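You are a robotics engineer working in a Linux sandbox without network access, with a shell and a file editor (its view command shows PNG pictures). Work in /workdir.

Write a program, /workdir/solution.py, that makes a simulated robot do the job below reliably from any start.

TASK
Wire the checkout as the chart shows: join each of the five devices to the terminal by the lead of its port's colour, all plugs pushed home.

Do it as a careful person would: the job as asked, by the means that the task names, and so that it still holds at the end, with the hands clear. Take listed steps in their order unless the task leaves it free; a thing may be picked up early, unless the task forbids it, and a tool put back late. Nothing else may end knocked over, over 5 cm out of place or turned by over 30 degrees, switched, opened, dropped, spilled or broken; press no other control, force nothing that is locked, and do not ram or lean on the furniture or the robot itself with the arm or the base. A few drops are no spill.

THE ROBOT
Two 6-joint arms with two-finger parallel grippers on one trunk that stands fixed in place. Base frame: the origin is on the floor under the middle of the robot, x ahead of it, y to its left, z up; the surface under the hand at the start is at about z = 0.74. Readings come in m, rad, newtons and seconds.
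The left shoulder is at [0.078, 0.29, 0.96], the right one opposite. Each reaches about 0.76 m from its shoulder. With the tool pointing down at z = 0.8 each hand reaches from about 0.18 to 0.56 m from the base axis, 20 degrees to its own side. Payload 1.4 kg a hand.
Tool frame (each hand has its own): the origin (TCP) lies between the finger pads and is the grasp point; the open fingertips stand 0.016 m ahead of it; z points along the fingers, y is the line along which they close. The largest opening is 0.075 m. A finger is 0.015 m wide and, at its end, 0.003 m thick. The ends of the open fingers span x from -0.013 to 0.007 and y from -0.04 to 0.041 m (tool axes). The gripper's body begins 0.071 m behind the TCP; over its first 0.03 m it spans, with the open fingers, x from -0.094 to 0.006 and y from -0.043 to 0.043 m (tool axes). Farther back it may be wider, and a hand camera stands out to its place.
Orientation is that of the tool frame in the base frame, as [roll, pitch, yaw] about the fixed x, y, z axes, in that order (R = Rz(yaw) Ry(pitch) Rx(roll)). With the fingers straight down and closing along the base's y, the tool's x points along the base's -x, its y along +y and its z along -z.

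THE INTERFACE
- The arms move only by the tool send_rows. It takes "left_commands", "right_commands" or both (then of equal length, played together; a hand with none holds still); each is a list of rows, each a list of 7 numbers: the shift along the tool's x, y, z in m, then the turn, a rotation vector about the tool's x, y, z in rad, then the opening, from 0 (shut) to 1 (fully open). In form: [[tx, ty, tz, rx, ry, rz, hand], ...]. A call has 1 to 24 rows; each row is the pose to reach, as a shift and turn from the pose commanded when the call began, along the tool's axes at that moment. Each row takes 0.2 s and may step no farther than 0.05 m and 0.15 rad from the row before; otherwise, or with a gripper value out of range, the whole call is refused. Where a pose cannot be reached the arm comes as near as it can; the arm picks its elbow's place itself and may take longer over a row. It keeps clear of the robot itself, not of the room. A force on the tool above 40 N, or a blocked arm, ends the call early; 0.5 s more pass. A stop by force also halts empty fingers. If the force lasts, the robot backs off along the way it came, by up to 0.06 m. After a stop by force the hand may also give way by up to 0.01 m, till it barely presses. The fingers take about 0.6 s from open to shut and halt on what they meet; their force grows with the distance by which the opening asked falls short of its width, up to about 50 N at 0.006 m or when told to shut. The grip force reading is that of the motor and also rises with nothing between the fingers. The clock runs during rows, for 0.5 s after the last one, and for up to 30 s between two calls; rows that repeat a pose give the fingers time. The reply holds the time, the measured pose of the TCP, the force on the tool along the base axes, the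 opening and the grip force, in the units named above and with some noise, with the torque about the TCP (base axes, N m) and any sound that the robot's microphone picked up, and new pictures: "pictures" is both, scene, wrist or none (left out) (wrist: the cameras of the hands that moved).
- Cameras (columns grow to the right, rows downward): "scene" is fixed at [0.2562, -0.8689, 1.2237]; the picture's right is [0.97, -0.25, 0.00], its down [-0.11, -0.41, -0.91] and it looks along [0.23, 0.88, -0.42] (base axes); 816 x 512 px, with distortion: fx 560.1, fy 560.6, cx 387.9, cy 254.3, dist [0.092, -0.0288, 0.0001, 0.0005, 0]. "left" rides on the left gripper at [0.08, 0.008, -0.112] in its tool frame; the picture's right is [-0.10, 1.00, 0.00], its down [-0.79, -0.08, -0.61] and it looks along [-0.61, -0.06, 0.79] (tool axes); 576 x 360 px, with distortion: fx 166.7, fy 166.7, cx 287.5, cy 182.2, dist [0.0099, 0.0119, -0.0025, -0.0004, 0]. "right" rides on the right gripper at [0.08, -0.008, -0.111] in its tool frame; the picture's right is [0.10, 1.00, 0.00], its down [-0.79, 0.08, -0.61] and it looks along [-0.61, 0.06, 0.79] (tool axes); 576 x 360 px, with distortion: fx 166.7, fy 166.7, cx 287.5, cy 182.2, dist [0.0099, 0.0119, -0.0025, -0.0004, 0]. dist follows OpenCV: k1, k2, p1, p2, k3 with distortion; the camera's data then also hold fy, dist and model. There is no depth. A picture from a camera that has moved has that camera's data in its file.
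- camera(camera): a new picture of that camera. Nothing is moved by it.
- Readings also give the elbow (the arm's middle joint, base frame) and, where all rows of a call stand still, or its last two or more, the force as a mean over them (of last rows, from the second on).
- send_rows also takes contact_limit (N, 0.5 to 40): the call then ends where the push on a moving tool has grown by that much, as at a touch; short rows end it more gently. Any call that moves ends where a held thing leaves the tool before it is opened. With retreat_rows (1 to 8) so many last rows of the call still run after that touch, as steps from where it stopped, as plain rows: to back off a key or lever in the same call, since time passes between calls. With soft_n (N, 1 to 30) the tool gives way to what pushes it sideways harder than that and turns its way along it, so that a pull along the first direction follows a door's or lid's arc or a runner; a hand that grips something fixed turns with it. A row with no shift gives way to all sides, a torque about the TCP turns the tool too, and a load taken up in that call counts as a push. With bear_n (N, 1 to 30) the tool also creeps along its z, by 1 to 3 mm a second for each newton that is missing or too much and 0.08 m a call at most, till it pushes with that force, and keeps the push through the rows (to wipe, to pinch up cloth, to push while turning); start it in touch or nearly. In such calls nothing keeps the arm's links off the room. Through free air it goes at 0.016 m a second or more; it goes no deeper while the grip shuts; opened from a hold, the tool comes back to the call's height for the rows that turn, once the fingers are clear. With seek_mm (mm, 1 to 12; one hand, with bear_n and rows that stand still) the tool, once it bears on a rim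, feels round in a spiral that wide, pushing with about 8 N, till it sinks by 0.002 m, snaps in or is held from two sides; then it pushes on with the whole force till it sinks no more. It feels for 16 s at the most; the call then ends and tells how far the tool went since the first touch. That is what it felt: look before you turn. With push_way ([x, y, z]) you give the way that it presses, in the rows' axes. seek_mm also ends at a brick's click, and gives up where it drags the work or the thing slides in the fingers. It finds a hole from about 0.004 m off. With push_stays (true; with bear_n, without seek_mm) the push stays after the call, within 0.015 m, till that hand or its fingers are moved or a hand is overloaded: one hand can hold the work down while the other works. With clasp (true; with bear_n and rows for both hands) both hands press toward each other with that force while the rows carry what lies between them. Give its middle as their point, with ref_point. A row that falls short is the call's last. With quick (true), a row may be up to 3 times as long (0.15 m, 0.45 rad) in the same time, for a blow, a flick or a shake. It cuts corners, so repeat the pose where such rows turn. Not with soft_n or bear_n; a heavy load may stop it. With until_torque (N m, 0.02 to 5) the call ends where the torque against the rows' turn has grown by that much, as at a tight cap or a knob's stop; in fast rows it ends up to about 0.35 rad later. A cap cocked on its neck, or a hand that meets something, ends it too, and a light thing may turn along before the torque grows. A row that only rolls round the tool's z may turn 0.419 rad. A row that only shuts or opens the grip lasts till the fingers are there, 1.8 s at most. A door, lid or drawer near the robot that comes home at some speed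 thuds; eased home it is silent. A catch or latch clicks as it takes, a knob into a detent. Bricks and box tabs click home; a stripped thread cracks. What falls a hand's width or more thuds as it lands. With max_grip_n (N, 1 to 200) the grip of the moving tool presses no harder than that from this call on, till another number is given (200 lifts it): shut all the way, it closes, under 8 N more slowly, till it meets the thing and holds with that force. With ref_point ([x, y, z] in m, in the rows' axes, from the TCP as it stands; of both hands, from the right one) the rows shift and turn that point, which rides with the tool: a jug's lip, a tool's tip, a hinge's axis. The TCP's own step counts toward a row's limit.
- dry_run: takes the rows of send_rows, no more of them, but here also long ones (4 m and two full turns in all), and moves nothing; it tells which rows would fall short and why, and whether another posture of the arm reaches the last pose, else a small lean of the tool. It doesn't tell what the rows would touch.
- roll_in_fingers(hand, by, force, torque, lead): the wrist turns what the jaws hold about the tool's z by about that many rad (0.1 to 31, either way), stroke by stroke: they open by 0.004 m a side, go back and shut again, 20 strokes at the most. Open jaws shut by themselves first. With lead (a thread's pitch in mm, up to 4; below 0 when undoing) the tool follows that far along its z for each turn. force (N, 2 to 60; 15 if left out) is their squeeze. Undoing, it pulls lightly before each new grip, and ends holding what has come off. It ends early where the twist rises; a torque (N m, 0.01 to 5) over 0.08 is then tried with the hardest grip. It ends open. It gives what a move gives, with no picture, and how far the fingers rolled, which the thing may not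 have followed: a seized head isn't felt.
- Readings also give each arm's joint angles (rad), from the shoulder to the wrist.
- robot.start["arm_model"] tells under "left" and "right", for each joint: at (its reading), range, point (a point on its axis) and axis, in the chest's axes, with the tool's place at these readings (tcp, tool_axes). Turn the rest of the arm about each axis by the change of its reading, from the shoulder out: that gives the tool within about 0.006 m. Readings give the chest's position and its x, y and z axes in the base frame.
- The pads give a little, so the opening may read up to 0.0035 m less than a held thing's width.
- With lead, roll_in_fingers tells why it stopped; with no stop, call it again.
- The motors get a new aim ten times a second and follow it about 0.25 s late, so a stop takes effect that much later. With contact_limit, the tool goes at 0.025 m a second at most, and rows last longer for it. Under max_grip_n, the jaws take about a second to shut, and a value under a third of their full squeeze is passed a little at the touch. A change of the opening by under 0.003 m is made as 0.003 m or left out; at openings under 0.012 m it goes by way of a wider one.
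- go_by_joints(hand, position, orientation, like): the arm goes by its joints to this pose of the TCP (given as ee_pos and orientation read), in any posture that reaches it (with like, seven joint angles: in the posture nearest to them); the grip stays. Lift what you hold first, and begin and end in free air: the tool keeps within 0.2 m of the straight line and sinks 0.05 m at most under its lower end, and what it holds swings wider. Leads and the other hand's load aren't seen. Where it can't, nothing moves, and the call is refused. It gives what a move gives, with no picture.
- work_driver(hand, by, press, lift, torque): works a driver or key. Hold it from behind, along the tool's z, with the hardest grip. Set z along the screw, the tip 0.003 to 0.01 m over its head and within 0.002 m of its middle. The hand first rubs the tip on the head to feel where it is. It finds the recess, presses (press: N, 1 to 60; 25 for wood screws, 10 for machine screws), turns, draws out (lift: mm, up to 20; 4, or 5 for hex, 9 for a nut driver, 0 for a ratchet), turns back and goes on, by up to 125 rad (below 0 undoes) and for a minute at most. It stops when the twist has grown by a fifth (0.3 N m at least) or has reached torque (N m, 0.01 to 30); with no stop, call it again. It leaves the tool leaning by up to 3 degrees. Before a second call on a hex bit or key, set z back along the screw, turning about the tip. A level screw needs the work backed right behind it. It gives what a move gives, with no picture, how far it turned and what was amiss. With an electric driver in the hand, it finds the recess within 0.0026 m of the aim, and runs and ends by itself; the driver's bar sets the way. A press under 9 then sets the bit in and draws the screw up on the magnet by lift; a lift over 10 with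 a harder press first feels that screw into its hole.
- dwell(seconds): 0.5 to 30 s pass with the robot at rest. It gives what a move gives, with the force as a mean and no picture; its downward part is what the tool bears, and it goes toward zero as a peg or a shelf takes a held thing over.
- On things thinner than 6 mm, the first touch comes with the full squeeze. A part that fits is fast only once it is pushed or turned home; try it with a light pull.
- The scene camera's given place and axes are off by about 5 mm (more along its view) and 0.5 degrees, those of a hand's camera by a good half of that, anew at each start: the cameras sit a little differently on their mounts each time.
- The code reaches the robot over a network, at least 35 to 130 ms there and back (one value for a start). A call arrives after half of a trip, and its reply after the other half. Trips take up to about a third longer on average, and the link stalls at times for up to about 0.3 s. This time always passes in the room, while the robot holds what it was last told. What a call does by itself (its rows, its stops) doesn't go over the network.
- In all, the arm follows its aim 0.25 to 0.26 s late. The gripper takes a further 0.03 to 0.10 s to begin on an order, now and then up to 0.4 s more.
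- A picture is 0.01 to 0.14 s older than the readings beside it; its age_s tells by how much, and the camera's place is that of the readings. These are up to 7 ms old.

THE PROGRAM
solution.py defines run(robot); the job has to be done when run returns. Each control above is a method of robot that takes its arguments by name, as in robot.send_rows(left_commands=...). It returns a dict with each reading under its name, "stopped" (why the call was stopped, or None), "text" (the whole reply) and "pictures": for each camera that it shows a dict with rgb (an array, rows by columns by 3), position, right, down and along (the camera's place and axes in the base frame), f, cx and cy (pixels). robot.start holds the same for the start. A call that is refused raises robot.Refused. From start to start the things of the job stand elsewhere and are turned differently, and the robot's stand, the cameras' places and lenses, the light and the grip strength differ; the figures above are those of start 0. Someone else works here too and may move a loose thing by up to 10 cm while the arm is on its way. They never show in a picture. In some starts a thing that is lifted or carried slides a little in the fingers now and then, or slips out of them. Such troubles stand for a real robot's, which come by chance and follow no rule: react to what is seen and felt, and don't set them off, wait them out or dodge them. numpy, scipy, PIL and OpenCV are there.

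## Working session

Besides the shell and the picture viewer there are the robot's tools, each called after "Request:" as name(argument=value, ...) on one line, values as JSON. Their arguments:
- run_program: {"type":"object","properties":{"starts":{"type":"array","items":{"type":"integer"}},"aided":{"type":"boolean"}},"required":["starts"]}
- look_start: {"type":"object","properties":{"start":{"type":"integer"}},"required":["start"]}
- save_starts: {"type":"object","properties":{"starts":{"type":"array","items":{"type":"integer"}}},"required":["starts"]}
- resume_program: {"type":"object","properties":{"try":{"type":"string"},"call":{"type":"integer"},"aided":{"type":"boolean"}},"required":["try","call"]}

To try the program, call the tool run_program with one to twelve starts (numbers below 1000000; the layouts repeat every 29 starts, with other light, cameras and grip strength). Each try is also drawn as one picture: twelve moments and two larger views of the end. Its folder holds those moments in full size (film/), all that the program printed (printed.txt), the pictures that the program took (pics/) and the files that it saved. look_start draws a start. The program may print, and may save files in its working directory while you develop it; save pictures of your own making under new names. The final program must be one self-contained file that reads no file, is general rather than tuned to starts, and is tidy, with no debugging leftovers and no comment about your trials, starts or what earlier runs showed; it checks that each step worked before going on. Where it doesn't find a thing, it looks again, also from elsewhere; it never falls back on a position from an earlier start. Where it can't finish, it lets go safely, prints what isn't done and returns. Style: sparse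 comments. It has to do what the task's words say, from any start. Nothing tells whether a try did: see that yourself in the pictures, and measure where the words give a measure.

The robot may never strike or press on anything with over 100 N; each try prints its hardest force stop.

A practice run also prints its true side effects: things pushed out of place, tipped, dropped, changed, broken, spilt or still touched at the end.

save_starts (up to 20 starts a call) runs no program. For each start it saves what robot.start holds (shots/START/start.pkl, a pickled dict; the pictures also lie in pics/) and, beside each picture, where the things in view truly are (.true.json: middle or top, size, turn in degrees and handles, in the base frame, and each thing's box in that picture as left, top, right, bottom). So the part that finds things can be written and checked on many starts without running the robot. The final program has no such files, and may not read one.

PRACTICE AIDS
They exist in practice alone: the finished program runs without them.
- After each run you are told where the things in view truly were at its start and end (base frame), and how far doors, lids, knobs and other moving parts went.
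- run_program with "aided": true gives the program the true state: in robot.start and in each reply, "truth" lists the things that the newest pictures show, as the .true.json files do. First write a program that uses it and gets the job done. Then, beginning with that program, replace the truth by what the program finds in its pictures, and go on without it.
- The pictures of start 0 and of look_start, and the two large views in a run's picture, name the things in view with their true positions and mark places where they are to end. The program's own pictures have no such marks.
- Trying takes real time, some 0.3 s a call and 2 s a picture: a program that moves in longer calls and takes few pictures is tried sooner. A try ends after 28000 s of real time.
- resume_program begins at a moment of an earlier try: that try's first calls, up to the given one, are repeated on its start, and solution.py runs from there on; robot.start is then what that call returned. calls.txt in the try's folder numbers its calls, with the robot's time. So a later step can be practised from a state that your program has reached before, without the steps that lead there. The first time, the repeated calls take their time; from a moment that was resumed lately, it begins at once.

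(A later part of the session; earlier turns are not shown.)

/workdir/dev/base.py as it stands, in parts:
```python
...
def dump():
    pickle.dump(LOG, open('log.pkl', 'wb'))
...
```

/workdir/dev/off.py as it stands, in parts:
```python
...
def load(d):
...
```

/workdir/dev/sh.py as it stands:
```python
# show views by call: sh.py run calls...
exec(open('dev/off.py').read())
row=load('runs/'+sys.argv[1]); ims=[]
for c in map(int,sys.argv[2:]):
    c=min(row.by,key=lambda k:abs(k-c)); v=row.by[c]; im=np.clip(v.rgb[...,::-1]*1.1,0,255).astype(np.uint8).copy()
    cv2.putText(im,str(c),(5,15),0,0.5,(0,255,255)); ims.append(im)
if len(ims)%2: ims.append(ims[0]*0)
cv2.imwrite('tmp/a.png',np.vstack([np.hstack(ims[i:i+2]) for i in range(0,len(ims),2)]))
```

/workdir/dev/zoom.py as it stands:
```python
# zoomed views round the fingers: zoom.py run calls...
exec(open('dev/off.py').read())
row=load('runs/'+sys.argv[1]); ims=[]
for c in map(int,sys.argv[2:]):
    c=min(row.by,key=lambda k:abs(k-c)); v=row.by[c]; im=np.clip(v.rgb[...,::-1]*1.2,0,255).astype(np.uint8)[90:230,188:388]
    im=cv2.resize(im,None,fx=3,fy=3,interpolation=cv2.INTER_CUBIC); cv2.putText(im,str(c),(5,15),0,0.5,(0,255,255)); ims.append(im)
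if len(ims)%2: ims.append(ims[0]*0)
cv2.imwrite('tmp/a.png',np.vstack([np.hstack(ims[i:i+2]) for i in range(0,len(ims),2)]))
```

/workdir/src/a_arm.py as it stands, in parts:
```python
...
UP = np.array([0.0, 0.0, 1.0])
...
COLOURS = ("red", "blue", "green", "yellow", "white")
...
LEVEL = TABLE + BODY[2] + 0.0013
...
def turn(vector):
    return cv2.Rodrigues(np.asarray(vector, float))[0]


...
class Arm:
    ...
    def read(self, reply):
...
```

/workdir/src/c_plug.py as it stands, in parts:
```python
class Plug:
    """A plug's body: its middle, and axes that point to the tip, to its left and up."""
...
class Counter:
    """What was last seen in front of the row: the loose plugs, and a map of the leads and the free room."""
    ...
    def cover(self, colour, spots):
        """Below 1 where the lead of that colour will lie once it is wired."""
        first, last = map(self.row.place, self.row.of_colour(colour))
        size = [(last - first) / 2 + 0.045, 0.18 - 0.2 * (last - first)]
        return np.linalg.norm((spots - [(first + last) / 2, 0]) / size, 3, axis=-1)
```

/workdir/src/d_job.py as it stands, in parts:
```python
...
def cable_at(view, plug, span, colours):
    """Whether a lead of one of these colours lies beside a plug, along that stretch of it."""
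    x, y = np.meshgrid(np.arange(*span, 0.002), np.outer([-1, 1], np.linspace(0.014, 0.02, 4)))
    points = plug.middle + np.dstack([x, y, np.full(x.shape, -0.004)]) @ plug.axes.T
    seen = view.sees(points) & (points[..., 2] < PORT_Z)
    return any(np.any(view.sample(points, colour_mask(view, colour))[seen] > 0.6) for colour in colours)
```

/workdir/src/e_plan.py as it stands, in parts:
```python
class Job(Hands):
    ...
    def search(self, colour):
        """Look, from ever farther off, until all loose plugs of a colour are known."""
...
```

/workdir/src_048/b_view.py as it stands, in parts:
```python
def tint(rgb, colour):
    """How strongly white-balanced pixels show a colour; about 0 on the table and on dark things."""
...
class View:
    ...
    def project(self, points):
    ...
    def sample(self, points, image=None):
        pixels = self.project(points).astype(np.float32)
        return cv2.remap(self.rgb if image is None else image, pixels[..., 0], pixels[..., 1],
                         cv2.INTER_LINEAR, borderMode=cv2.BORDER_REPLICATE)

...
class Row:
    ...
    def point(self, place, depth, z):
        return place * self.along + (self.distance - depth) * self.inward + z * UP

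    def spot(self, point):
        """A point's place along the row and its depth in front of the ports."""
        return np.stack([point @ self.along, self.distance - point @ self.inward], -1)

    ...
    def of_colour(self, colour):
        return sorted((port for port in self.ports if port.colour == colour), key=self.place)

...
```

```bash
cd /workdir; awk '$1>=476 && $1<=570' runs/051_start546/notes.txt | cut -c1-170 | grep -v look; python3 dev/zoom.py 051_start546 480 488 498 506
```

```text
478 plugs r:(-177 156 21),(-351 174 -24) b:(-212 159 -62) g: y: w:
478 ==== wire blue [-211.8  159.5] -62 left 0.23  -> 185.6 t 583.8
483 low [0.4112 0.122  0.7491] -14.9 0.86
494 shut [-2.9  3.2 -3.7] 0.0173 lift 0.003
494 hold true -5 moved [-0.6 -0.3  0. ] [0.  0.  0.5] tip [-0.6 -0.  -0. ] score 0.56 from tcp [ 24.7  -0.5 -11.9] pitch -0.0
494 covered
495 route 0.0 [[-159.0, 185.0, 812.0], [-122.0, 174.0, 812.0], [-85.0, 163.0, 812.0], [-48.0, 152.0, 812.0], [-12.0, 141.0, 812.0], [24.0, 129.0, 812.0], [60.0, 97.0, 812
498 check true -6 moved [-0.  -0.5 -0.1] [-0. -0.  0.] tip [-0.  -0.5 -0.1] score 0.44 from tcp [ 24.6  -1.  -11.9] pitch -0.8
498 slid true -6 moved [-4.7 -0.6 -4.5] [-0. -0. -0.] tip [-4.7 -0.7 -4.5] score 0.84 from tcp [ 20.   -1.1 -16.4] pitch -0.8
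498 slid true -6 moved [ 2.  -0.6 -2.7] [-1.2 31.7 -0.9] tip [ -2.3  -1.1 -17.9] score 0.93 from tcp [30.4 -0.4  1.6] pitch -30.7
498 taken slid
501   step [-13.6   2.5  -1.6] [-0.8  0.7  0.2] [196. 476. 778.] -44.0 83
502   step [-9.2  1.8 -0.4] [-0.6  0.5  0.2] [200. 479. 779.] -44.0 84
504   step [-5.  -0.5  0.5] [-0.5  0.4 -0.2] [205. 481. 780.] -44.0 84
505   step [-1.9 -0.2  1.3] [-0.4  0.3 -0.1] [207. 483. 781.] -44.0 84
506   step [0.  0.7 0.4] [-0.6  0.8  0.2] [208. 485. 780.] -44.0 83
507   step [1.8 0.4 0.2] [-0.6  0.8  0.3] [209. 486. 780.] -44.0 83
508   step [5.9 0.3 1.3] [-0.6  0.8  0.2] [212. 489. 781.] -44.0 84
509   lean [10.2 -0.2 -0. ] [-0.4  0.4 -0.1] 6 [215. 491. 779.] -44.0 84
510   lean [11.  -0.1 -1.5] [-0.7  0.6  0.2] 12 [215. 491. 778.] -44.0 83
511   STOPPED stopped in row 10 (left hand): the arm was blocked (hand on something 
511   lean [ 2.3 -0.7  0.2] [-2.3  1.9 -0.1] 22 [210. 485. 781.] -45.0 81
512   end [ 9.4 -0.3  0.4] [-1.1  0.9 -0.2] [214. 491. 780.] -45.0 83
514   step [-11.2  -0.1  -0.8] [-0.   0.3 -0.5] [206. 482. 771.] -45.0 84
516   step [-3.1  0.9  3. ] [ 0.3  0.  -0.2] [211. 488. 774.] -45.0 84
517   step [-2.   0.9  1.1] [-0.6  0.6  0.1] [212. 489. 773.] -44.0 83
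518   step [-1.8  0.6  1. ] [-1.   0.9  0.3] [212. 489. 773.] -44.0 83
519   step [-2.2  1.3  0.9] [-1.4  1.4  0.5] [212. 488. 773.] -44.0 82
520   step [-2.1  1.   0.9] [-1.4  1.3  0.4] [212. 488. 773.] -44.0 82
521   lean [-1.1  1.7  1.1] [-0.4  1.  -0. ] 6 [212. 489. 773.] -44.0 83
522   lean [-0.8  1.7  1.5] [-0.4  1.  -0.1] 12 [212. 490. 773.] -45.0 83
523   lean [0.6 1.8 2.8] [-0.3  0.8  0. ] 22 [213. 490. 774.] -45.0 83
524   STOPPED stopped in row 10 (left hand): the arm was blocked (hand on something 
524   lean [-3.   1.2  6.7] [-1.1  1.5 -0.4] 24 [212. 488. 779.] -45.0 82
525   end [1.7 1.2 6.7] [-0.3  0.6 -0.3] [215. 491. 778.] -45.0 83
530   step [-9.6 -0.1  1.4] [-0.4  0.2  0. ] [208. 483. 778.] -45.0 86
531   step [-4.7 -0.1  1.3] [-0.8  0.3  0.3] [211. 486. 778.] -44.0 86
532   step [-3.1 -0.1  0.3] [-0.9  0.4  0.3] [213. 488. 777.] -44.0 86
533   step [-0.2  0.8  0.2] [-0.8  0.5  0.3] [214. 490. 777.] -44.0 86
534   step [ 0.1 -0.3  0. ] [-0.8  0.5 -0. ] [215. 489. 777.] -45.0 86
535   step [ 1.4 -0.2 -0.9] [-0.9  0.8 -0. ] [216. 491. 776.] -45.0 86
536   step [ 1.5 -0.1 -0.8] [-1.   1.3 -0.1] [216. 491. 776.] -45.0 85
537   step [ 1.8  0.1 -0.8] [-0.9  1.3 -0.1] [216. 491. 776.] -45.0 85
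538   step [ 1.8 -0.4 -1. ] [-1.   1.2 -0.2] [216. 491. 776.] -45.0 85
539   lean [ 3.7 -0.1 -0.8] [-0.6  0.9  0. ] 6 [217. 492. 776.] -45.0 86
540   lean [ 4.4 -0.2 -0.8] [-0.5  0.7  0.2] 12 [217. 492. 776.] -44.0 86
541   STOPPED stopped in row 10 (left hand): the arm was blocked (hand on something 
541   lean [-2.6 -0.3 -1.6] [-1.7  1.9 -0.4] 22 [213. 488. 776.] -45.0 84
542   end [ 1.8 -0.4 -0.5] [-0.9  1.2 -0.4] [216. 491. 776.] -45.0 85
545   step [-8.6  1.1  2.7] [ 0.3  0.1 -0.1] [208. 484. 779.] -45.0 87
546   step [-3.3  1.3  3.1] [-0.1  0.3 -0.2] [211. 489. 780.] -45.0 86
547   step [-1.2  1.3  1.4] [-0.6  0.5  0.1] [213. 490. 778.] -45.0 86
548   step [0.2 0.8 2. ] [-0.7  0.4  0.4] [214. 490. 779.] -45.0 86
549   step [ 0.3 -0.   0.8] [-1.1  0.9  0.3] [215. 490. 778.] -45.0 85
550   step [ 0.7 -0.3  1.2] [-1.   1.3  0. ] [215. 490. 778.] -45.0 85
551   step [ 1.1 -0.5  0.8] [-1.1  1.2  0. ] [215. 490. 778.] -45.0 85
552   lean [ 4.6  0.8 -0.6] [-0.1  0.8  0.1] 6 [217. 492. 776.] -45.0 86
553   lean [ 4.6  0.7 -0.7] [-0.5  0.8 -0. ] 12 [217. 492. 776.] -45.0 85
554   STOPPED short row 2 (row 2: the arm would meet the robot's body; short by 0.007 m and 0.035 rad)
554   lean [ 5.6  0.9 -0.4] [-0.3  0.6 -0. ] 22 [217. 493. 776.] -45.0 86
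555   end [ 3.4  0.7 -0.9] [-0.6  0.9  0.1] [217. 492. 776.] -45.0 85
555 trouble <run_path>.Trouble: the blue plug did not go in
557 route 0.0 [[186.0, 54.0, 811.0], [147.0, 54.0, 811.0], [94.0, 86.0, 811.0], [41.0, 106.0, 811.0], [-12.0, 126.0, 811.0], [-65.0, 146.0, 811.0]]
567 TROUBLE the blue plug did not go in
570 plugs r:(-138 168 21),(-302 170 -20) b:(-77 130 -12) g: y: w:
570 ==== wire blue [-76.7 130.1] -12 left 0.23  -> 185.8 t 698.5
```

View /workdir/tmp/a.png

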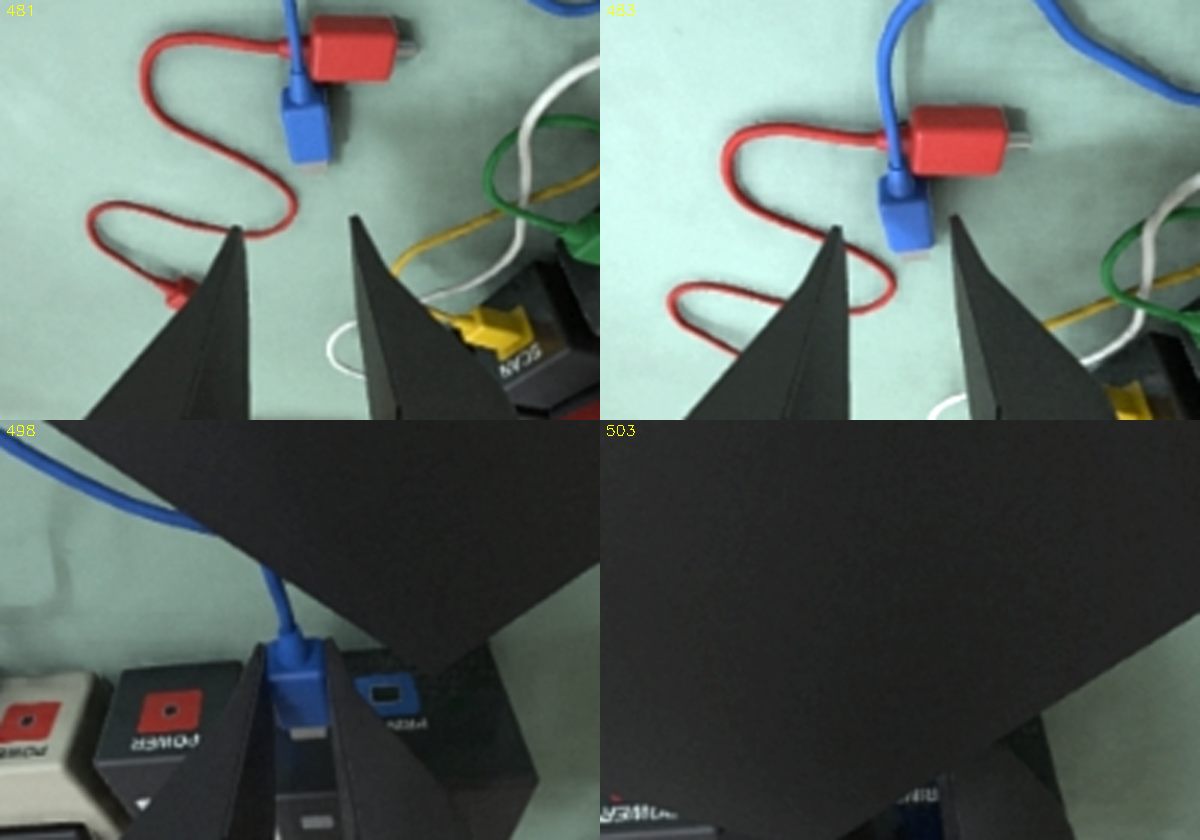

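View /workdir/runs/051_start546/film.png

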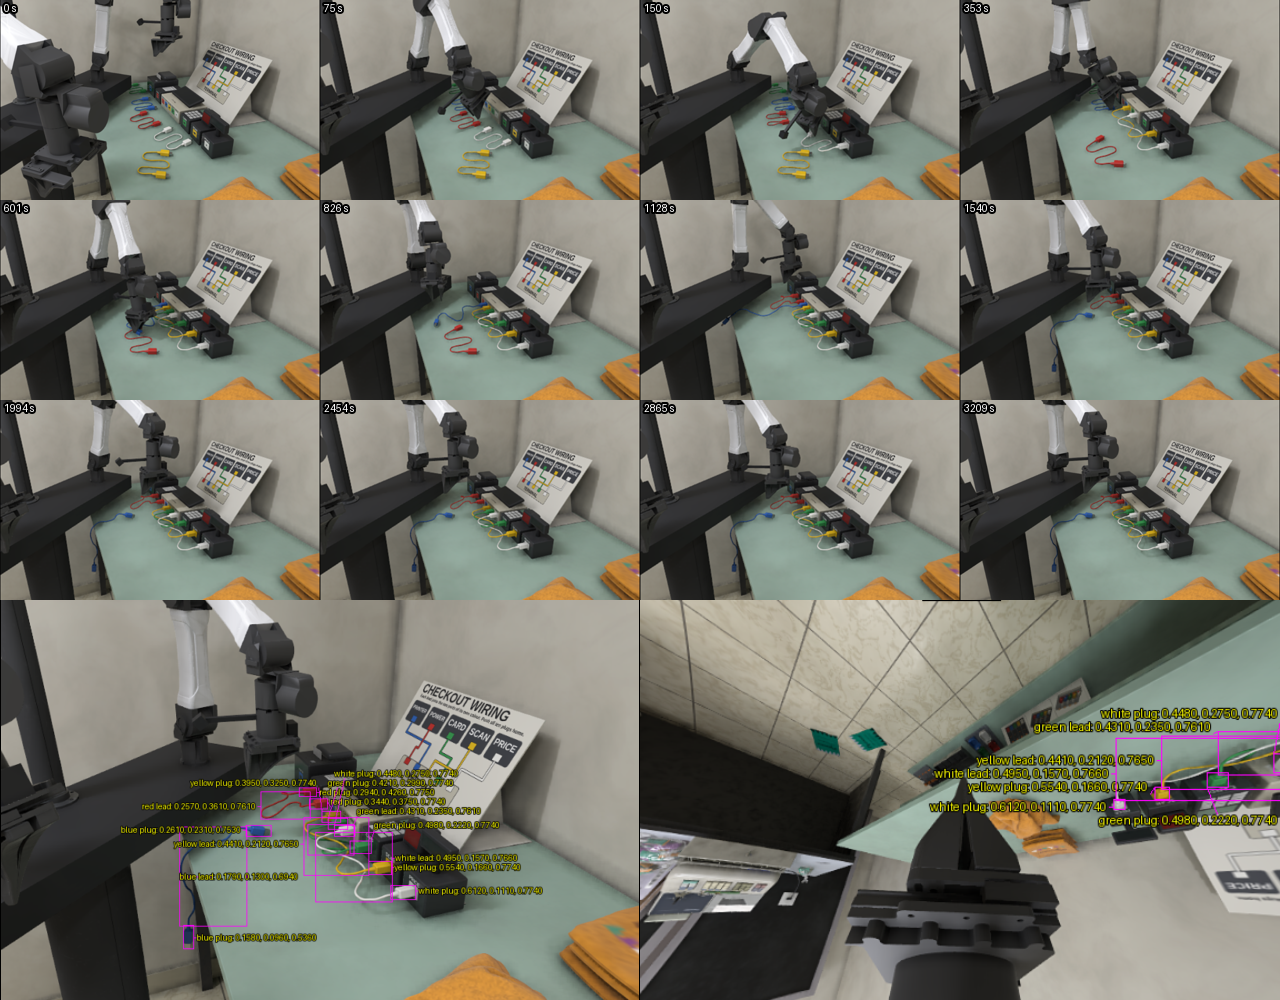

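```bash
cd /workdir; awk '$1>=566 && $1<=900' runs/051_start546/notes.txt | cut -c1-150 | grep -E "plugs|====|TROUBLE|shut|low" | head -70; python3 dev/sh.py 051_start546 570 590 597 613 667 770 802 840
```

```text
567 TROUBLE the blue plug did not go in
570 plugs r:(-138 168 21),(-302 170 -20) b:(-77 130 -12) g: y: w:
570 ==== wire blue [-76.7 130.1] -12 left 0.23  -> 185.8 t 698.5
575 low [0.3352 0.2365 0.7491] 50.6 0.37
583 shut [-0.3  0.6  1.5] 0.0016 lift 0.003
586 TROUBLE the blue plug was gripped askew, or along with a cable
588 plugs r:(-138 168 22),(-302 170 -20) b:(-87 120 -26) g: y: w:
588 ==== wire blue [-86.9 119.7] -26 left 0.23  -> 185.7 t 716.8
591 ==== wire blue [-83.2 116.1] -1 left 0.23  -> 185.7 t 720.7
593 TROUBLE the blue plug is not where it was seen
596 plugs r:(-138 168 22),(-303 170 -19) b:(-84 118 -3) g: y: w:
598 plugs r:(-138 168 22),(-302 170 -20) b:(-84 118 -3) g: y: w:
598 ==== drag blue left 0.0 [-0.0739  0.1868] -0.36 [0.0686 0.0412]
614 plugs r:(-138 168 22),(-302 170 -20) b:(-77 203 -83) g: y: w:
614 ==== shift blue [-77.4 203. ] -83 left 0.22  -> (array([-50.9, 128. ]), 0) t 751.2
619 low [0.2856 0.182  0.7491] -36.9 0.47
626 shut [0.5 0.4 1.7] 0.0151 lift 0.0
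629 TROUBLE the blue plug stood on its side
632 plugs r:(-138 168 22),(-303 170 -19) b:(-78 200 -81) g: y: w:
632 ==== shift blue [-77.7 200.2] -81 left 0.22  -> (array([-82.9, 160. ]), 0) t 774.4
637 low [0.2876 0.1841 0.7491] -35.5 0.52
644 shut [-0.   0.5  0.7] 0.015 lift 0.0
647 TROUBLE the blue plug stood on its side
650 plugs r:(-138 168 21),(-303 170 -20) b:(-78 198 -82) g: y: w:
652 plugs r:(-138 168 22),(-302 170 -21) b:(-78 198 -82) g: y: w:
652 ==== drag blue left 0.0 [-0.0486  0.1996] -0.55 [0.    0.058]
668 plugs r:(-138 168 22),(-302 170 -20) b:(-69 242 -114) g: y: w:
668 ==== wire blue [-69.2 241.8] -114 left 0.23  -> 185.4 t 820.5
673 low [0.2511 0.1574 0.7491] -67.7 0.74
680 shut [ 1.7 -0.1  0.3] 0.015 lift 0.0
683 TROUBLE the blue plug stood on its side
683 ==== wire red [-138.   168.5] 22 left 0.6  -> 12.3 t 838.7
688 low [0.3499 0.1677 0.7491] 67.9 0.94
696 shut [ 2.7 -2.6  1.5] 0.0172 lift 0.0
722 plugs r:(-89 151 -68) b: g: y: w:
722 ==== wire red [-89.3 150.5] -68 left 0.23  -> 83.2 t 895.5
727 low [0.3283 0.213  0.7491] -22.1 0.75
734 shut [2.4 0.1 0.7] 0.0169 lift 0.003
744 shut [-3.3  1.  -0.9] 0.017 lift 0.003
771 plugs r: b:(-60 229 -98) g: y: w:
771 ==== wire blue [-23.9  14.8] 0 left 0.6  -> -23.9 t 955.1
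781 shut [-0.   0.4  0.5] 0.0168 lift 0.002
797 plugs r: b:(-35 177 17) g: y: w:
799 plugs r: b:(-35 177 21) g: y: w:
801 plugs r: b:(-34 177 21) g: y: w:
803 plugs r: b:(-34 177 21) g: y: w:
803 ==== wire blue [-34.  176.8] 21 left 0.6  -> -24.1 t 995.6
808 low [0.2691 0.2328 0.7491] 66.2 0.84
815 shut [1.8 0.3 0.5] 0.0172 lift 0.0
841 plugs r: b: g: y: w:
843 plugs r: b: g: y: w:
845 plugs r: b: g: y: w:
847 plugs r: b: g: y: w:
849 plugs r: b: g: y: w:
851 plugs r: b: g: y: w:
853 plugs r: b: g: y: w:
853 TROUBLE no blue plug was found
860 plugs r: b: g: y: w:
862 plugs r: b: g: y: w:
864 plugs r: b: g: y: w:
866 plugs r: b: g: y: w:
868 plugs r: b: g: y: w:
870 plugs r: b: g: y: w:
870 ==== drag blue left 0.0 [-0.0296  0.2228] 3.84 [ 0.071 -0.05 ]
885 plugs r: b: g: y: w:
887 plugs r: b: g: y: w:
889 plugs r: b: g: y: w:
891 plugs r: b: g: y: w:
893 plugs r: b: g: y: w:
895 plugs r: b: g: y: w:
```

```bash
cd /workdir; for r in 051_start413 051_start384; do grep -E "====|covered|pop|TROUBLE" runs/$r/notes.txt | awk '$1<=760' | cut -c1-120 | tail -32; echo; done; grep -c covered runs/04[67]*/notes.txt | awk -F: '{printf "%s ", $2}'; grep -c covered runs/051*/notes.txt | awk -F: '{printf "%s ", $2}'
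```

```text
246 ==== shift yellow [-395.6  162.1] 2 right 0.6  -> (array([-233.8,  160. ]), 0) t 316.2
260 covered
276 ==== wire yellow [-234.6  156.5] 2 left 0.6  -> -49.2 t 358.6
321 ==== wire yellow [-95.6 224.8] -100 left 0.6  -> -274.5 t 412.8
333 covered
361 ==== shift red [-137.8  128.3] 54 left 0.1  -> (array([-297.8,  160. ]), 0) t 466.5
364 TROUBLE the red plug is not where it was seen
376 TROUBLE the red plug cannot be moved
393 ==== drag red left 0.6 [-0.1913  0.0702] -0.43 [0.0613 0.0514]
410 TROUBLE the red plug cannot be moved
412 ==== drag red left 0.6 [-0.1462  0.0968] -0.45 [0.0596 0.0534]
429 TROUBLE the left arm fell short
429 ==== shift blue [29.9 59.3] -11 left 0.6  -> (array([-361.8,  176. ]), -29) t 590.7
456 ==== shift red [-90.4 111.4] 112 left 0.6 f -> (array([-281.8,  224. ]), 0) t 626.5
477 covered
493 TROUBLE the left arm cannot reach that far
493 ==== shift green [198.3  98.2] -27 left 0.1  -> (array([-73.8, 112. ]), 0) t 688.0
519 ==== wire green [-75.8 113. ] -2 left 0.6  -> -194.6 t 723.9
531 covered
548 TROUBLE the green plug sits badly in the fingers
551 ==== wire green [-93.4 140. ] -1 left 0.6  -> -194.6 t 762.7
589 ==== wire green [-49.8 111.4] 48 left 0.6  -> -85.6 t 807.4
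603 covered
626 ==== wire red [-134.1  159.5] 32 left 0.6  -> 22.6 t 852.8
638 covered
651 TROUBLE the red plug sits badly in the fingers
654 ==== wire red [-73.2 143.5] 3 left 0.6  -> 22.6 t 890.9
666 covered
698 ==== wire red [-54.4  75.6] 26 left 0.6  -> 94.0 t 946.3
719 covered
721    ['heard: pop, pop']
753 ==== wire red [22.7 17.7] 0 left 0.6  -> 22.6 t 1015.5

43 ==== shift red [-127.6   49.9] 2 left 0.6  -> (array([-40.1, 144. ]), 0) t 70.7
69 ==== shift yellow [-357.6   43.1] 32 left 0.6 l -> (array([-360.1,  144. ]), 0) t 101.8
91 TROUBLE the fingers did not get round the yellow plug
97 ==== shift yellow [-361.    40.5] 33 left 0.6 l -> (array([-392.1,  160. ]), 0) t 136.1
112 TROUBLE the yellow plug was gripped askew, or along with a cable
121 ==== drag yellow left 0.72 [-0.3978  0.0873] -0.83 [0.0622 0.0503]
140 ==== shift yellow [-277.3  108.1] 59 left 0.3 f -> (array([-280.1,  160. ]), 0) t 195.3
177 ==== wire white [-266.1   56.9] -7 left 0.6 r -> -352.2 t 248.9
216 ==== wire white [-231.7   63.2] 19 left 0.6  -> -119.0 t 294.4
252 ==== shift red [-16.5  70.5] -50 left 0.6  -> (array([-72.1, 192. ]), 0) t 338.4
280 ==== wire yellow [-275.5  159.9] 15 left 0.6  -> -47.1 t 374.0
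319 ==== wire yellow [-183.8  209.5] -69 left 0.6  -> -272.3 t 425.7
333 covered
358 ==== shift red [-106.8  174.8] -89 left 0.6  -> (array([-360.1,  176. ]), -29) t 476.6
370 covered
384 ==== shift blue [31.5 59.1] -7 left 0.6  -> (array([-232.1,  176. ]), 0) t 515.8
411 ==== shift green [200.2  98.1] -28 left 0.1  -> (array([-72.1, 112. ]), 0) t 551.6
446 ==== wire green [-71.3 119.5] 3 left 0.6  -> -192.1 t 596.9
483 ==== wire green [-55.1 109.7] 54 left 0.23  -> -83.1 t 641.4
519 ==== wire blue [-95.5 213.7] 26 left 0.6  -> -11.1 t 688.9
555 ==== wire blue [-127.   131.7] -71 left 0.23  -> 198.3 t 735.1
604 TROUBLE the red plug cannot be moved
607 ==== drag red left 0.6 [-0.3881  0.2236] 2.35 [0.0794 0.01  ]
627 ==== shift red [-279.8  224.3] 80 left 0.6 f -> (array([-264.1,  224. ]), 0) t 864.8
656 ==== wire red [-262.9  222.7] 0 left 0.6  -> 24.4 t 915.7
698 ==== wire red [-51.3  75.9] 21 left 0.6  -> 95.5 t 973.6
701 ==== shift red [-53.8  83.4] -159 left 0.1  -> (array([-24.1, 112. ]), -57) t 978.1
713 covered
718    ['heard: pop']
727 TROUBLE the left arm fell short
742 ==== wire yellow [-55.6 105. ] 43 left 0.6  -> -47.5 t 1042.8
754 covered

3 3 1 2 2 0 2 7 3 5 2 3 1 3 3 1 2 0 5 2 5 2 4 6 10 14 3 2 7 5 5 4 4 6 5 3 
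```

```bash
cd /workdir; awk '$1>=698 && $1<=722' runs/051_start413/notes.txt | cut -c1-130; python3 dev/zoom.py 051_start413 701 703 710 719
```

```text
698 look left 2 [ 0.2  0.1 -0.3 -1.1 -1.9 -0.3]
698 plugs r:(-54 76 26) b:(-359 173 -22),(-206 183 21) g: y: w:
698 ==== wire red [-54.4  75.6] 26 left 0.6  -> 94.0 t 946.3
701 look left 5 [-0.1 -0.4  0.1  0.6 -0.9  3.1]
703 look left 6 [-0.2 -0.1  0.4  0.2 -1.   2.4]
703 low [0.3921 0.3138 0.7491] 70.6 0.6
710 look left 5 [-0.1  0.1 -0.  -0.6 -1.6  0.4]
710 shut [-0.7 -0.7  0.3] 0.0166 lift 0.003
710 hold true 0 moved [0.6 0.1 0. ] [0.  0.  0.1] tip [ 0.6  0.2 -0. ] score 0.58 from tcp [ 10.5   0.1 -13.5] pitch -0.0
719 look left 5 [-0.7  0.5  0.3 -0.8 -1.8  0.6]
719 shut [-0.6  0.1  0.1] 0.0166 lift 0.003
719 hold true 0 moved [-0.2  0.2  0. ] [0.  0.  0.1] tip [-0.2  0.3 -0. ] score 0.52 from tcp [  9.    0.1 -13.3] pitch -0.0
719 covered
720 route 0.0 [[-66.0, 108.0, 813.0], [-22.0, 98.0, 813.0], [22.0, 88.0, 813.0], [65.0, 78.0, 813.0], [109.0, 67.0, 838.0]]
721    ['heard: pop, pop']
722 look left 9 [-0.4 -0.1  1.1  0.8 -7.4  4.9]
722 check true -1 moved [ 0.  -0.3  0.2] [ 0. -0. -0.] tip [ 0.  -0.3  0.2] score 0.59 from tcp [  9.   -0.2 -13. ] pitch -1.5
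722 slid true -1 moved [ 3.2 -0.6 -0.9] [ 0. -0.  0.] tip [ 3.2 -0.6 -0.9] score 0.64 from tcp [ 12.2  -0.5 -14.1] pitch -1.5
722 slid true -1 moved [-0.7 -0.3  0.1] [ 0.4 -2.1 -0.3] tip [-0.7 -0.4  1.1] score 0.68 from tcp [  7.8  -0.2 -13.4] pitch 0.7
```

View /workdir/tmp/a.png

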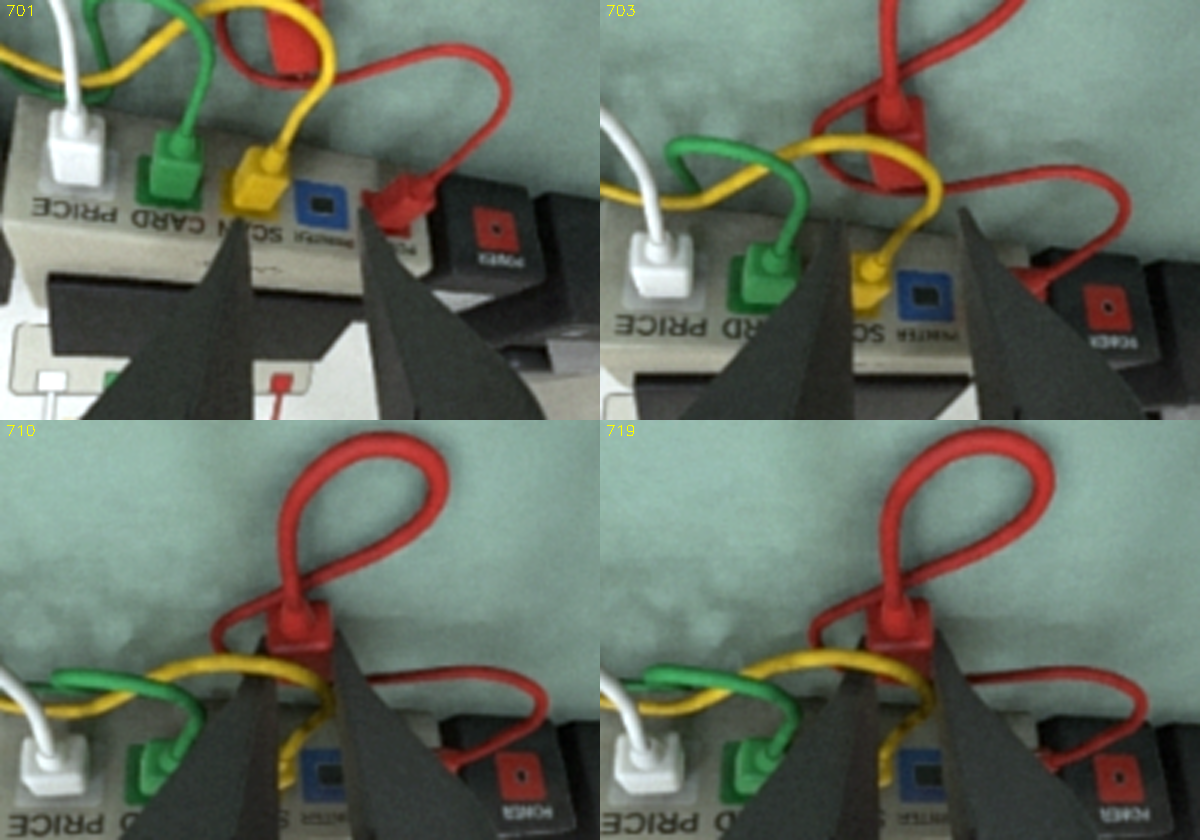

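```bash
cd /workdir; cat > dev/h1.py <<'E'
exec(open('dev/off.py').read())
import re
out=[]; ims=[]
for d in sorted(sum([glob.glob('runs/%s_*'%k) for k in sys.argv[1:]],[])):
    try: row=load(d)
    except Exception as e: continue
    L=open(d+'/notes.txt').read().split('\n'); col=None; seated=False
    ev=[(int(l.split()[0]),l) for l in L if l[:1].isdigit()]
    for k,(n,l) in enumerate(ev):
        m=re.search(r'==== (wire|shift) (\w+) \[ *(-?[\d.]+) +(-?[\d.]+)',l)
        if m: col=m[2]; seated=float(m[4])<20
        if ' hold ' in l and not seated and n in row.by:
            v=row.by[n]
            z,y=np.meshgrid(np.arange(-0.03,0.011,0.001),np.array([-1,1])*(v.opening/2+0.003))
            P=v.tcp+np.dstack([np.full(z.shape,0.004),y,z])@v.tool.T
            rgb=v.sample(P)
            best=max((np.max(tint(rgb,c)),c) for c in COLOURS if c!=col)
            nxt=[]
            for n2,l2 in ev[k+1:]:
                if '====' in l2: break
                if 'pop' in l2 or 'TROUBLE' in l2 or 'covered' in l2: nxt.append(l2.split(None,1)[1][:40])
            im=np.clip(v.rgb[...,::-1]*1.2,0,255).astype(np.uint8).copy()
            im=cv2.resize(im[110:230,228:348],None,fx=2,fy=2,interpolation=cv2.INTER_CUBIC)
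            for p in ((v.project(P).reshape(-1,2)-[228,110])*2+0.5)[::4]: cv2.circle(im,tuple(int(x) for x in p),1,(255,0,255),-1)
            out.append((best[0],d[5:],n,col,best[1],rgb.max(),nxt,im))
out.sort(key=lambda o:-o[0])
pickle.dump(out,open('tmp/h1.pkl','wb'))
print(len(out))
for o in out[:60]: print('%.0f'%o[0],*o[1:5],'%.0f'%o[5],o[6])
print('pops:',[('%.0f'%o[0],o[1],o[2]) for o in out if any('pop' in x for x in o[6])])
E
time python3 dev/h1.py 046 047 049 051 | cut -c1-900
```

```text
783
86 051_start413 719 red yellow 157 ['covered', "['heard: pop, pop']"]
83 051_start413 710 red yellow 158 ['covered', "['heard: pop, pop']"]
69 049_start343 981 green yellow 129 []
60 047_start303 609 green white 186 ['covered']
55 051_start604 447 green yellow 114 ['covered']
55 047_start308 397 red blue 140 ['covered']
54 047_start308 389 red blue 159 ['covered']
53 051_start546 494 blue red 95 ['covered', 'TROUBLE the blue plug did not go in']
51 047_start303 285 red white 112 ['covered']
49 047_start303 325 red white 132 []
45 046_start292 422 red blue 122 ['covered']
42 047_start303 182 red white 113 ['covered']
38 051_start413 784 yellow white 107 ['covered']
37 046_start300 361 red blue 101 ['covered']
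36 046_start300 371 red blue 105 ['covered']
34 049_start430 558 green white 112 ['covered']
33 047_start303 248 blue white 119 []
31 047_start312 313 red white 72 ['covered']
31 046_start298 311 red white 59 ['covered']
28 046_start297 347 red white 71 ['covered']
28 046_start297 336 red white 58 ['covered']
27 046_start292 55 red white 104 []
27 051_start471 218 yellow white 85 ['covered']
27 046_start297 224 yellow white 83 ['covered']
27 049_start355 338 red white 56 ['covered']
27 049_start355 349 red white 54 ['covered']
26 046_start291 352 yellow white 80 ['covered']
25 049_start401 520 blue white 50 ['covered']
24 046_start301 55 red white 94 []
24 049_start372 527 blue white 43 ['covered']
24 051_start384 1473 red white 48 ['covered']
24 051_start459 483 blue white 41 []
24 046_start292 278 yellow white 70 []
24 051_start413 1368 green white 60 []
24 049_start401 341 blue white 53 []
24 046_start290 388 red white 71 ['covered']
24 046_start297 905 red white 50 []
23 051_start662 510 blue white 41 ['TROUBLE the blue plug did not go in']
23 049_start401 567 red white 54 []
23 046_start290 82 red white 87 []
23 051_start384 1462 red white 47 ['covered']
23 051_start662 499 blue white 41 ['TROUBLE the blue plug did not go in']
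23 051_start413 260 yellow white 136 ['covered']
23 051_start575 510 blue white 46 []
23 046_start293 319 red blue 77 ['covered']
22 049_start430 752 red white 55 []
22 051_start413 638 red white 43 ['covered', 'TROUBLE the red plug sits badly in the f']
22 049_start401 156 red white 45 ['covered']
22 047_start312 83 red white 90 []
22 047_start308 352 red white 40 ['covered']
22 051_start442 54 red white 41 []
22 049_start355 636 blue white 40 ['covered', 'TROUBLE the left arm was stopped: a pose']
21 049_start401 531 blue white 51 ['covered']
21 047_start313 319 red white 64 ['covered']
21 046_start297 878 red white 89 []
21 051_start413 54 red white 42 []
21 046_start301 321 red white 79 []
21 047_start310 80 red white 53 []
21 046_start291 274 red white 43 ['covered']
21 046_start290 376 red blue 75 ['covered']
pops: [('86', '051_start413', 719), ('83', '051_start413', 710), ('19', '051_start384', 1075), ('17', '049_start343', 358), ('17', '051_start384', 713), ('15', '051_start384', 1518), ('8', '051_start384', 1422)]
real	0m14.442s
user	0m6.513s
sys	0m2.626s
```

```bash
cd /workdir; cat > tmp/q.py <<'E'
import pickle,cv2,numpy as np
o=pickle.load(open('tmp/h1.pkl','rb'))
sel=o[:15]+[x for x in o if any('pop' in y for y in x[6])][2:7]
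ims=[]
for x in sel:
    im=x[-1].copy(); cv2.putText(im,'%s %d %.0f'%(x[1][9:],x[2],x[0]),(3,14),0,0.5,(0,255,255)); ims.append(im)
cv2.imwrite('tmp/a.png',np.vstack([np.hstack(ims[i:i+5]) for i in range(0,20,5)]))
E
python3 tmp/q.py
```

```text
(no output)
```

View /workdir/tmp/a.png

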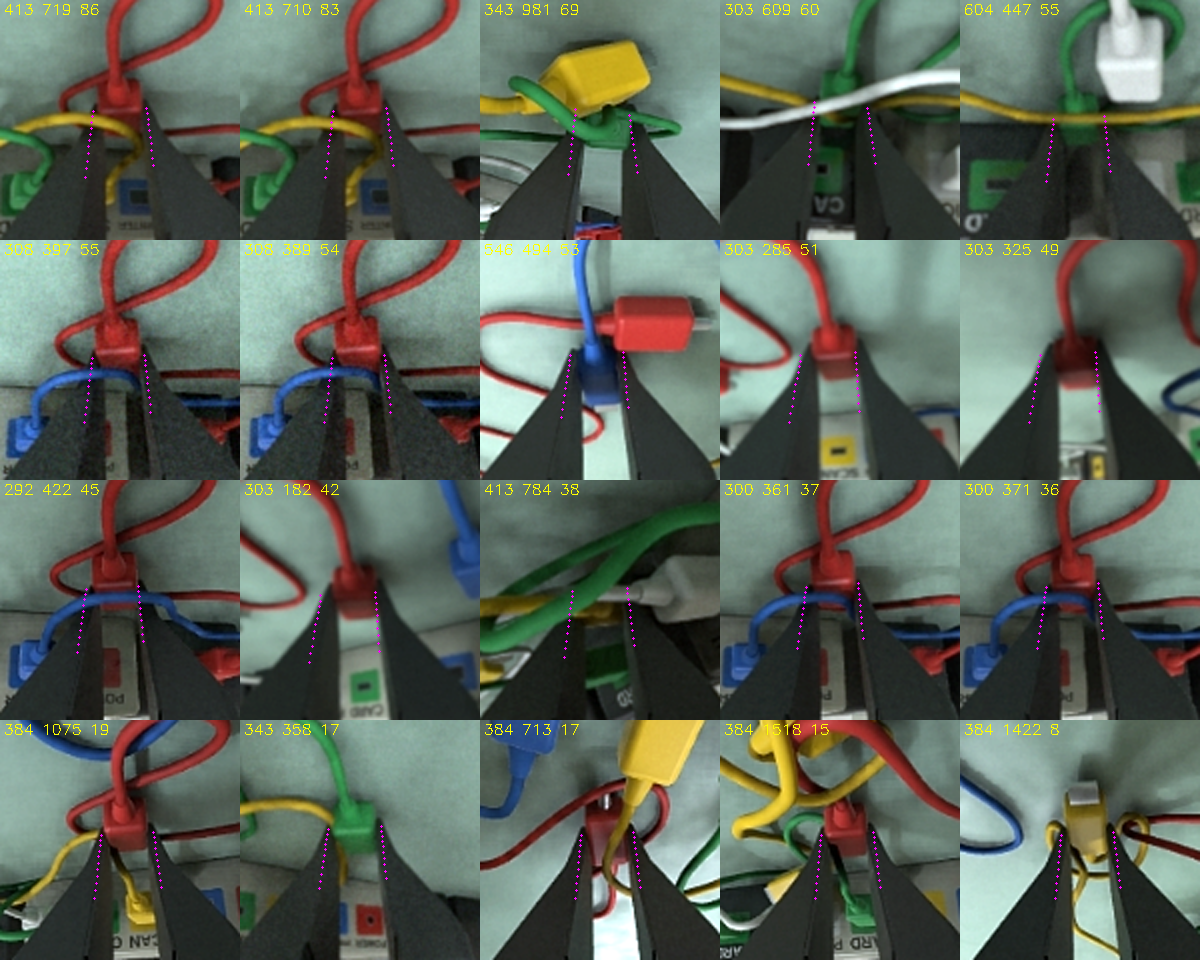

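```bash
cd /workdir; cat > dev/h2.py <<'E'
exec(open('dev/off.py').read())
import re
out=[]; tot=0
for d in sorted(sum([glob.glob('runs/%s_*'%k) for k in sys.argv[1:]],[])):
    try: row=load(d)
    except Exception as e: continue
    for p in row.ports: p.filled=False
    counter=Counter(row)
    L=open(d+'/notes.txt').read().split('\n'); col=None; wired=set()
    ev=[(int(l.split()[0]),l) for l in L if l[:1].isdigit()]
    for k,(n,l) in enumerate(ev):
        if 'snap' in l and col: wired.add(col)
        m=re.search(r'==== (wire|shift) (\w+) \[ *(-?[\d.]+) +(-?[\d.]+) *\] (-?\d+) .*-> (?:\(array\(\[ *)?(-?[\d.]+)',l)
        if not m: continue
        col=m[2]; spot=np.array([float(m[3]),float(m[4])])/1000; goal=float(m[6])/1000
        if spot[1]<0.02: continue
        tot+=1
        hv=[n2 for n2,l2 in ev[k+1:k+6] if ' look ' in l2]
        if not hv: continue
        v=row.by[hv[0]]; plug=Plug(col,row.point(*spot,LEVEL),turn((row.yaw+np.radians(float(m[5])))*UP))
        for c in wired-{col}:
            first,last=map(row.place,row.of_colour(c))
            cv=counter.cover(c,spot); far=max(first-goal,goal-last)
            if cv<1.1 and far>0.03 and cable_at(v,plug,(-0.01,0.045),[c]):
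                nxt=[]
                for n2,l2 in ev[k+1:]:
                    if '====' in l2: break
                    if 'pop' in l2 or 'TROUBLE' in l2 or 'snap' in l2: nxt.append(l2.split(None,1)[1][:40])
                print(d[5:],'L%d'%(int(d.split('start')[1])%29),hv[0],m[1],col,np.round(spot*1000),m[5],'under',c,'cover %.2f far %.0f'%(cv,far*1000),cable_at(v,plug,(-0.012,0.016),[c]),nxt)
print(tot)
E
time python3 dev/h2.py 046 047 049 051 | cut -c1-200
```

```text
046_start290 L0 486 wire yellow [-114.  118.] 60 under white cover 0.93 far 73 False ["['heard: snap']"]
046_start297 L7 721 wire blue [-125.  116.] -63 under white cover 0.99 far 317 False ['TROUBLE the blue plug did not go in']
047_start308 L18 342 wire red [-75.  79.] 5 under white cover 0.83 far 215 True ["['heard: snap']"]
047_start313 L23 485 wire red [-36. 114.] -50 under white cover 0.97 far 214 True ["['heard: snap']"]
049_start314 L24 181 wire yellow [-324.  133.] -29 under white cover 1.03 far 73 True ["['heard: snap']"]
049_start343 L24 663 wire red [-99. 111.] -59 under green cover 0.79 far 180 False ["['heard: snap']", 'TROUBLE the yellow plug cannot be moved']
049_start343 L24 904 wire green [-198.  123.] 14 under white cover 0.93 far 37 False ['TROUBLE the green plug is not where it w', 'TROUBLE no green plug was found']
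049_start372 L24 171 wire yellow [-323.  133.] -30 under white cover 1.03 far 73 True ["['heard: snap']"]
049_start372 L24 507 wire blue [-185.  118.] -32 under green cover 0.77 far 281 False ["['heard: snap']"]
049_start401 L24 174 wire yellow [-323.  134.] -32 under white cover 1.04 far 73 True ["['heard: snap']"]
049_start401 L24 509 wire blue [-188.  111.] -27 under green cover 0.74 far 281 False ["['heard: snap']"]
049_start401 L24 509 wire blue [-188.  111.] -27 under white cover 0.85 far 317 False ["['heard: snap']"]
049_start430 L24 167 wire yellow [-323.  133.] -30 under white cover 1.03 far 74 True ["['heard: snap']"]
051_start384 L7 701 wire red [-51.  76.] 21 under yellow cover 0.80 far 143 True []
051_start384 L7 888 shift blue [-17.  22.] -74 under red cover 0.97 far 49 True ['TROUBLE the blue plug is not where it wa']
051_start384 L7 900 shift blue [-17.  22.] -74 under red cover 0.96 far 65 True ['TROUBLE the blue plug is not where it wa']
051_start384 L7 949 wire blue [21. 58.] -34 under red cover 0.54 far 36 True ['TROUBLE the left arm was stopped: stoppe']
051_start384 L7 974 wire blue [26. 37.] -33 under red cover 0.44 far 36 True ['TROUBLE the fingers did not get round th', 'TROUBLE the blue plug cannot be moved']
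051_start384 L7 1066 wire red [-37.  85.] -13 under yellow cover 0.90 far 143 False ["['heard: pop, pop']", "['heard: snap']"]
051_start384 L7 1179 wire yellow [-184.  100.] -52 under green cover 0.70 far 80 True []
051_start384 L7 1215 wire yellow [-181.   89.] -47 under green cover 0.64 far 80 True []
051_start384 L7 1413 shift yellow [  6. 129.] 104 under red cover 0.92 far 209 True ["['heard: pop']", 'TROUBLE the left arm cannot reach that f']
051_start384 L7 1453 shift red [-91.  50.] -27 under white cover 0.91 far 47 True []
051_start384 L7 1491 wire red [-70.  87.] -8 under yellow cover 0.77 far 72 False ['TROUBLE the left arm was stopped: stoppe']
051_start384 L7 1509 wire red [-72.  90.] -12 under yellow cover 0.77 far 72 False ["['heard: pop']", 'TROUBLE the left arm fell short']
051_start384 L7 1509 wire red [-72.  90.] -12 under green cover 0.78 far 108 True ["['heard: pop']", 'TROUBLE the left arm fell short']
051_start413 L7 701 wire red [-54.  76.] 26 under yellow cover 0.79 far 143 True ["['heard: pop, pop']", "['heard: snap']"]
051_start413 L7 800 shift yellow [-159.  112.] 129 under white cover 0.89 far 111 True []
051_start413 L7 828 shift yellow [-174.   99.] 67 under green cover 0.66 far 88 True ['TROUBLE the yellow plug is not where it ']
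051_start413 L7 854 shift yellow [-165.  110.] 134 under white cover 0.86 far 111 True []
051_start413 L7 879 shift yellow [-160.  101.] 115 under green cover 0.64 far 75 False []
051_start413 L7 879 shift yellow [-160.  101.] 115 under white cover 0.82 far 111 True []
051_start413 L7 1122 wire yellow [-140.  111.] -7 under green cover 0.70 far 36 True ["['heard: snap']"]
051_start413 L7 1586 shift yellow [-138.   27.] 69 under white cover 0.63 far 31 True ['TROUBLE the yellow plug is not where it ']
051_start413 L7 1600 shift yellow [-128.   24.] 65 under white cover 0.68 far 63 True ['TROUBLE the yellow plug is not where it ']
051_start413 L7 1646 shift yellow [-137.   22.] 52 under white cover 0.63 far 31 True ['TROUBLE the yellow plug is not where it ']
051_start488 L24 170 wire yellow [-324.  133.] -29 under white cover 1.03 far 74 True ["['heard: snap']"]
051_start488 L24 627 wire red [-100.  116.] -61 under green cover 0.81 far 179 False ["['heard: snap']"]
051_start546 L24 171 wire yellow [-323.  134.] -30 under white cover 1.03 far 75 True ["['heard: snap']"]
051_start575 L24 175 wire yellow [-324.  133.] -31 under white cover 1.03 far 73 True ["['heard: snap']"]
051_start575 L24 575 wire red [-98. 118.] -65 under green cover 0.82 far 179 False ["['heard: snap']"]
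051_start604 L24 169 wire yellow [-322.  133.] -29 under white cover 1.03 far 74 True ["['heard: snap']"]
051_start604 L24 696 wire blue [-137.   94.] -44 under green cover 0.59 far 282 True ['TROUBLE the blue plug sits badly in the ']
051_start604 L24 696 wire blue [-137.   94.] -44 under white cover 0.87 far 318 False ['TROUBLE the blue plug sits badly in the ']
820
real	0m10.121s
user	0m7.875s
sys	0m2.351s
```

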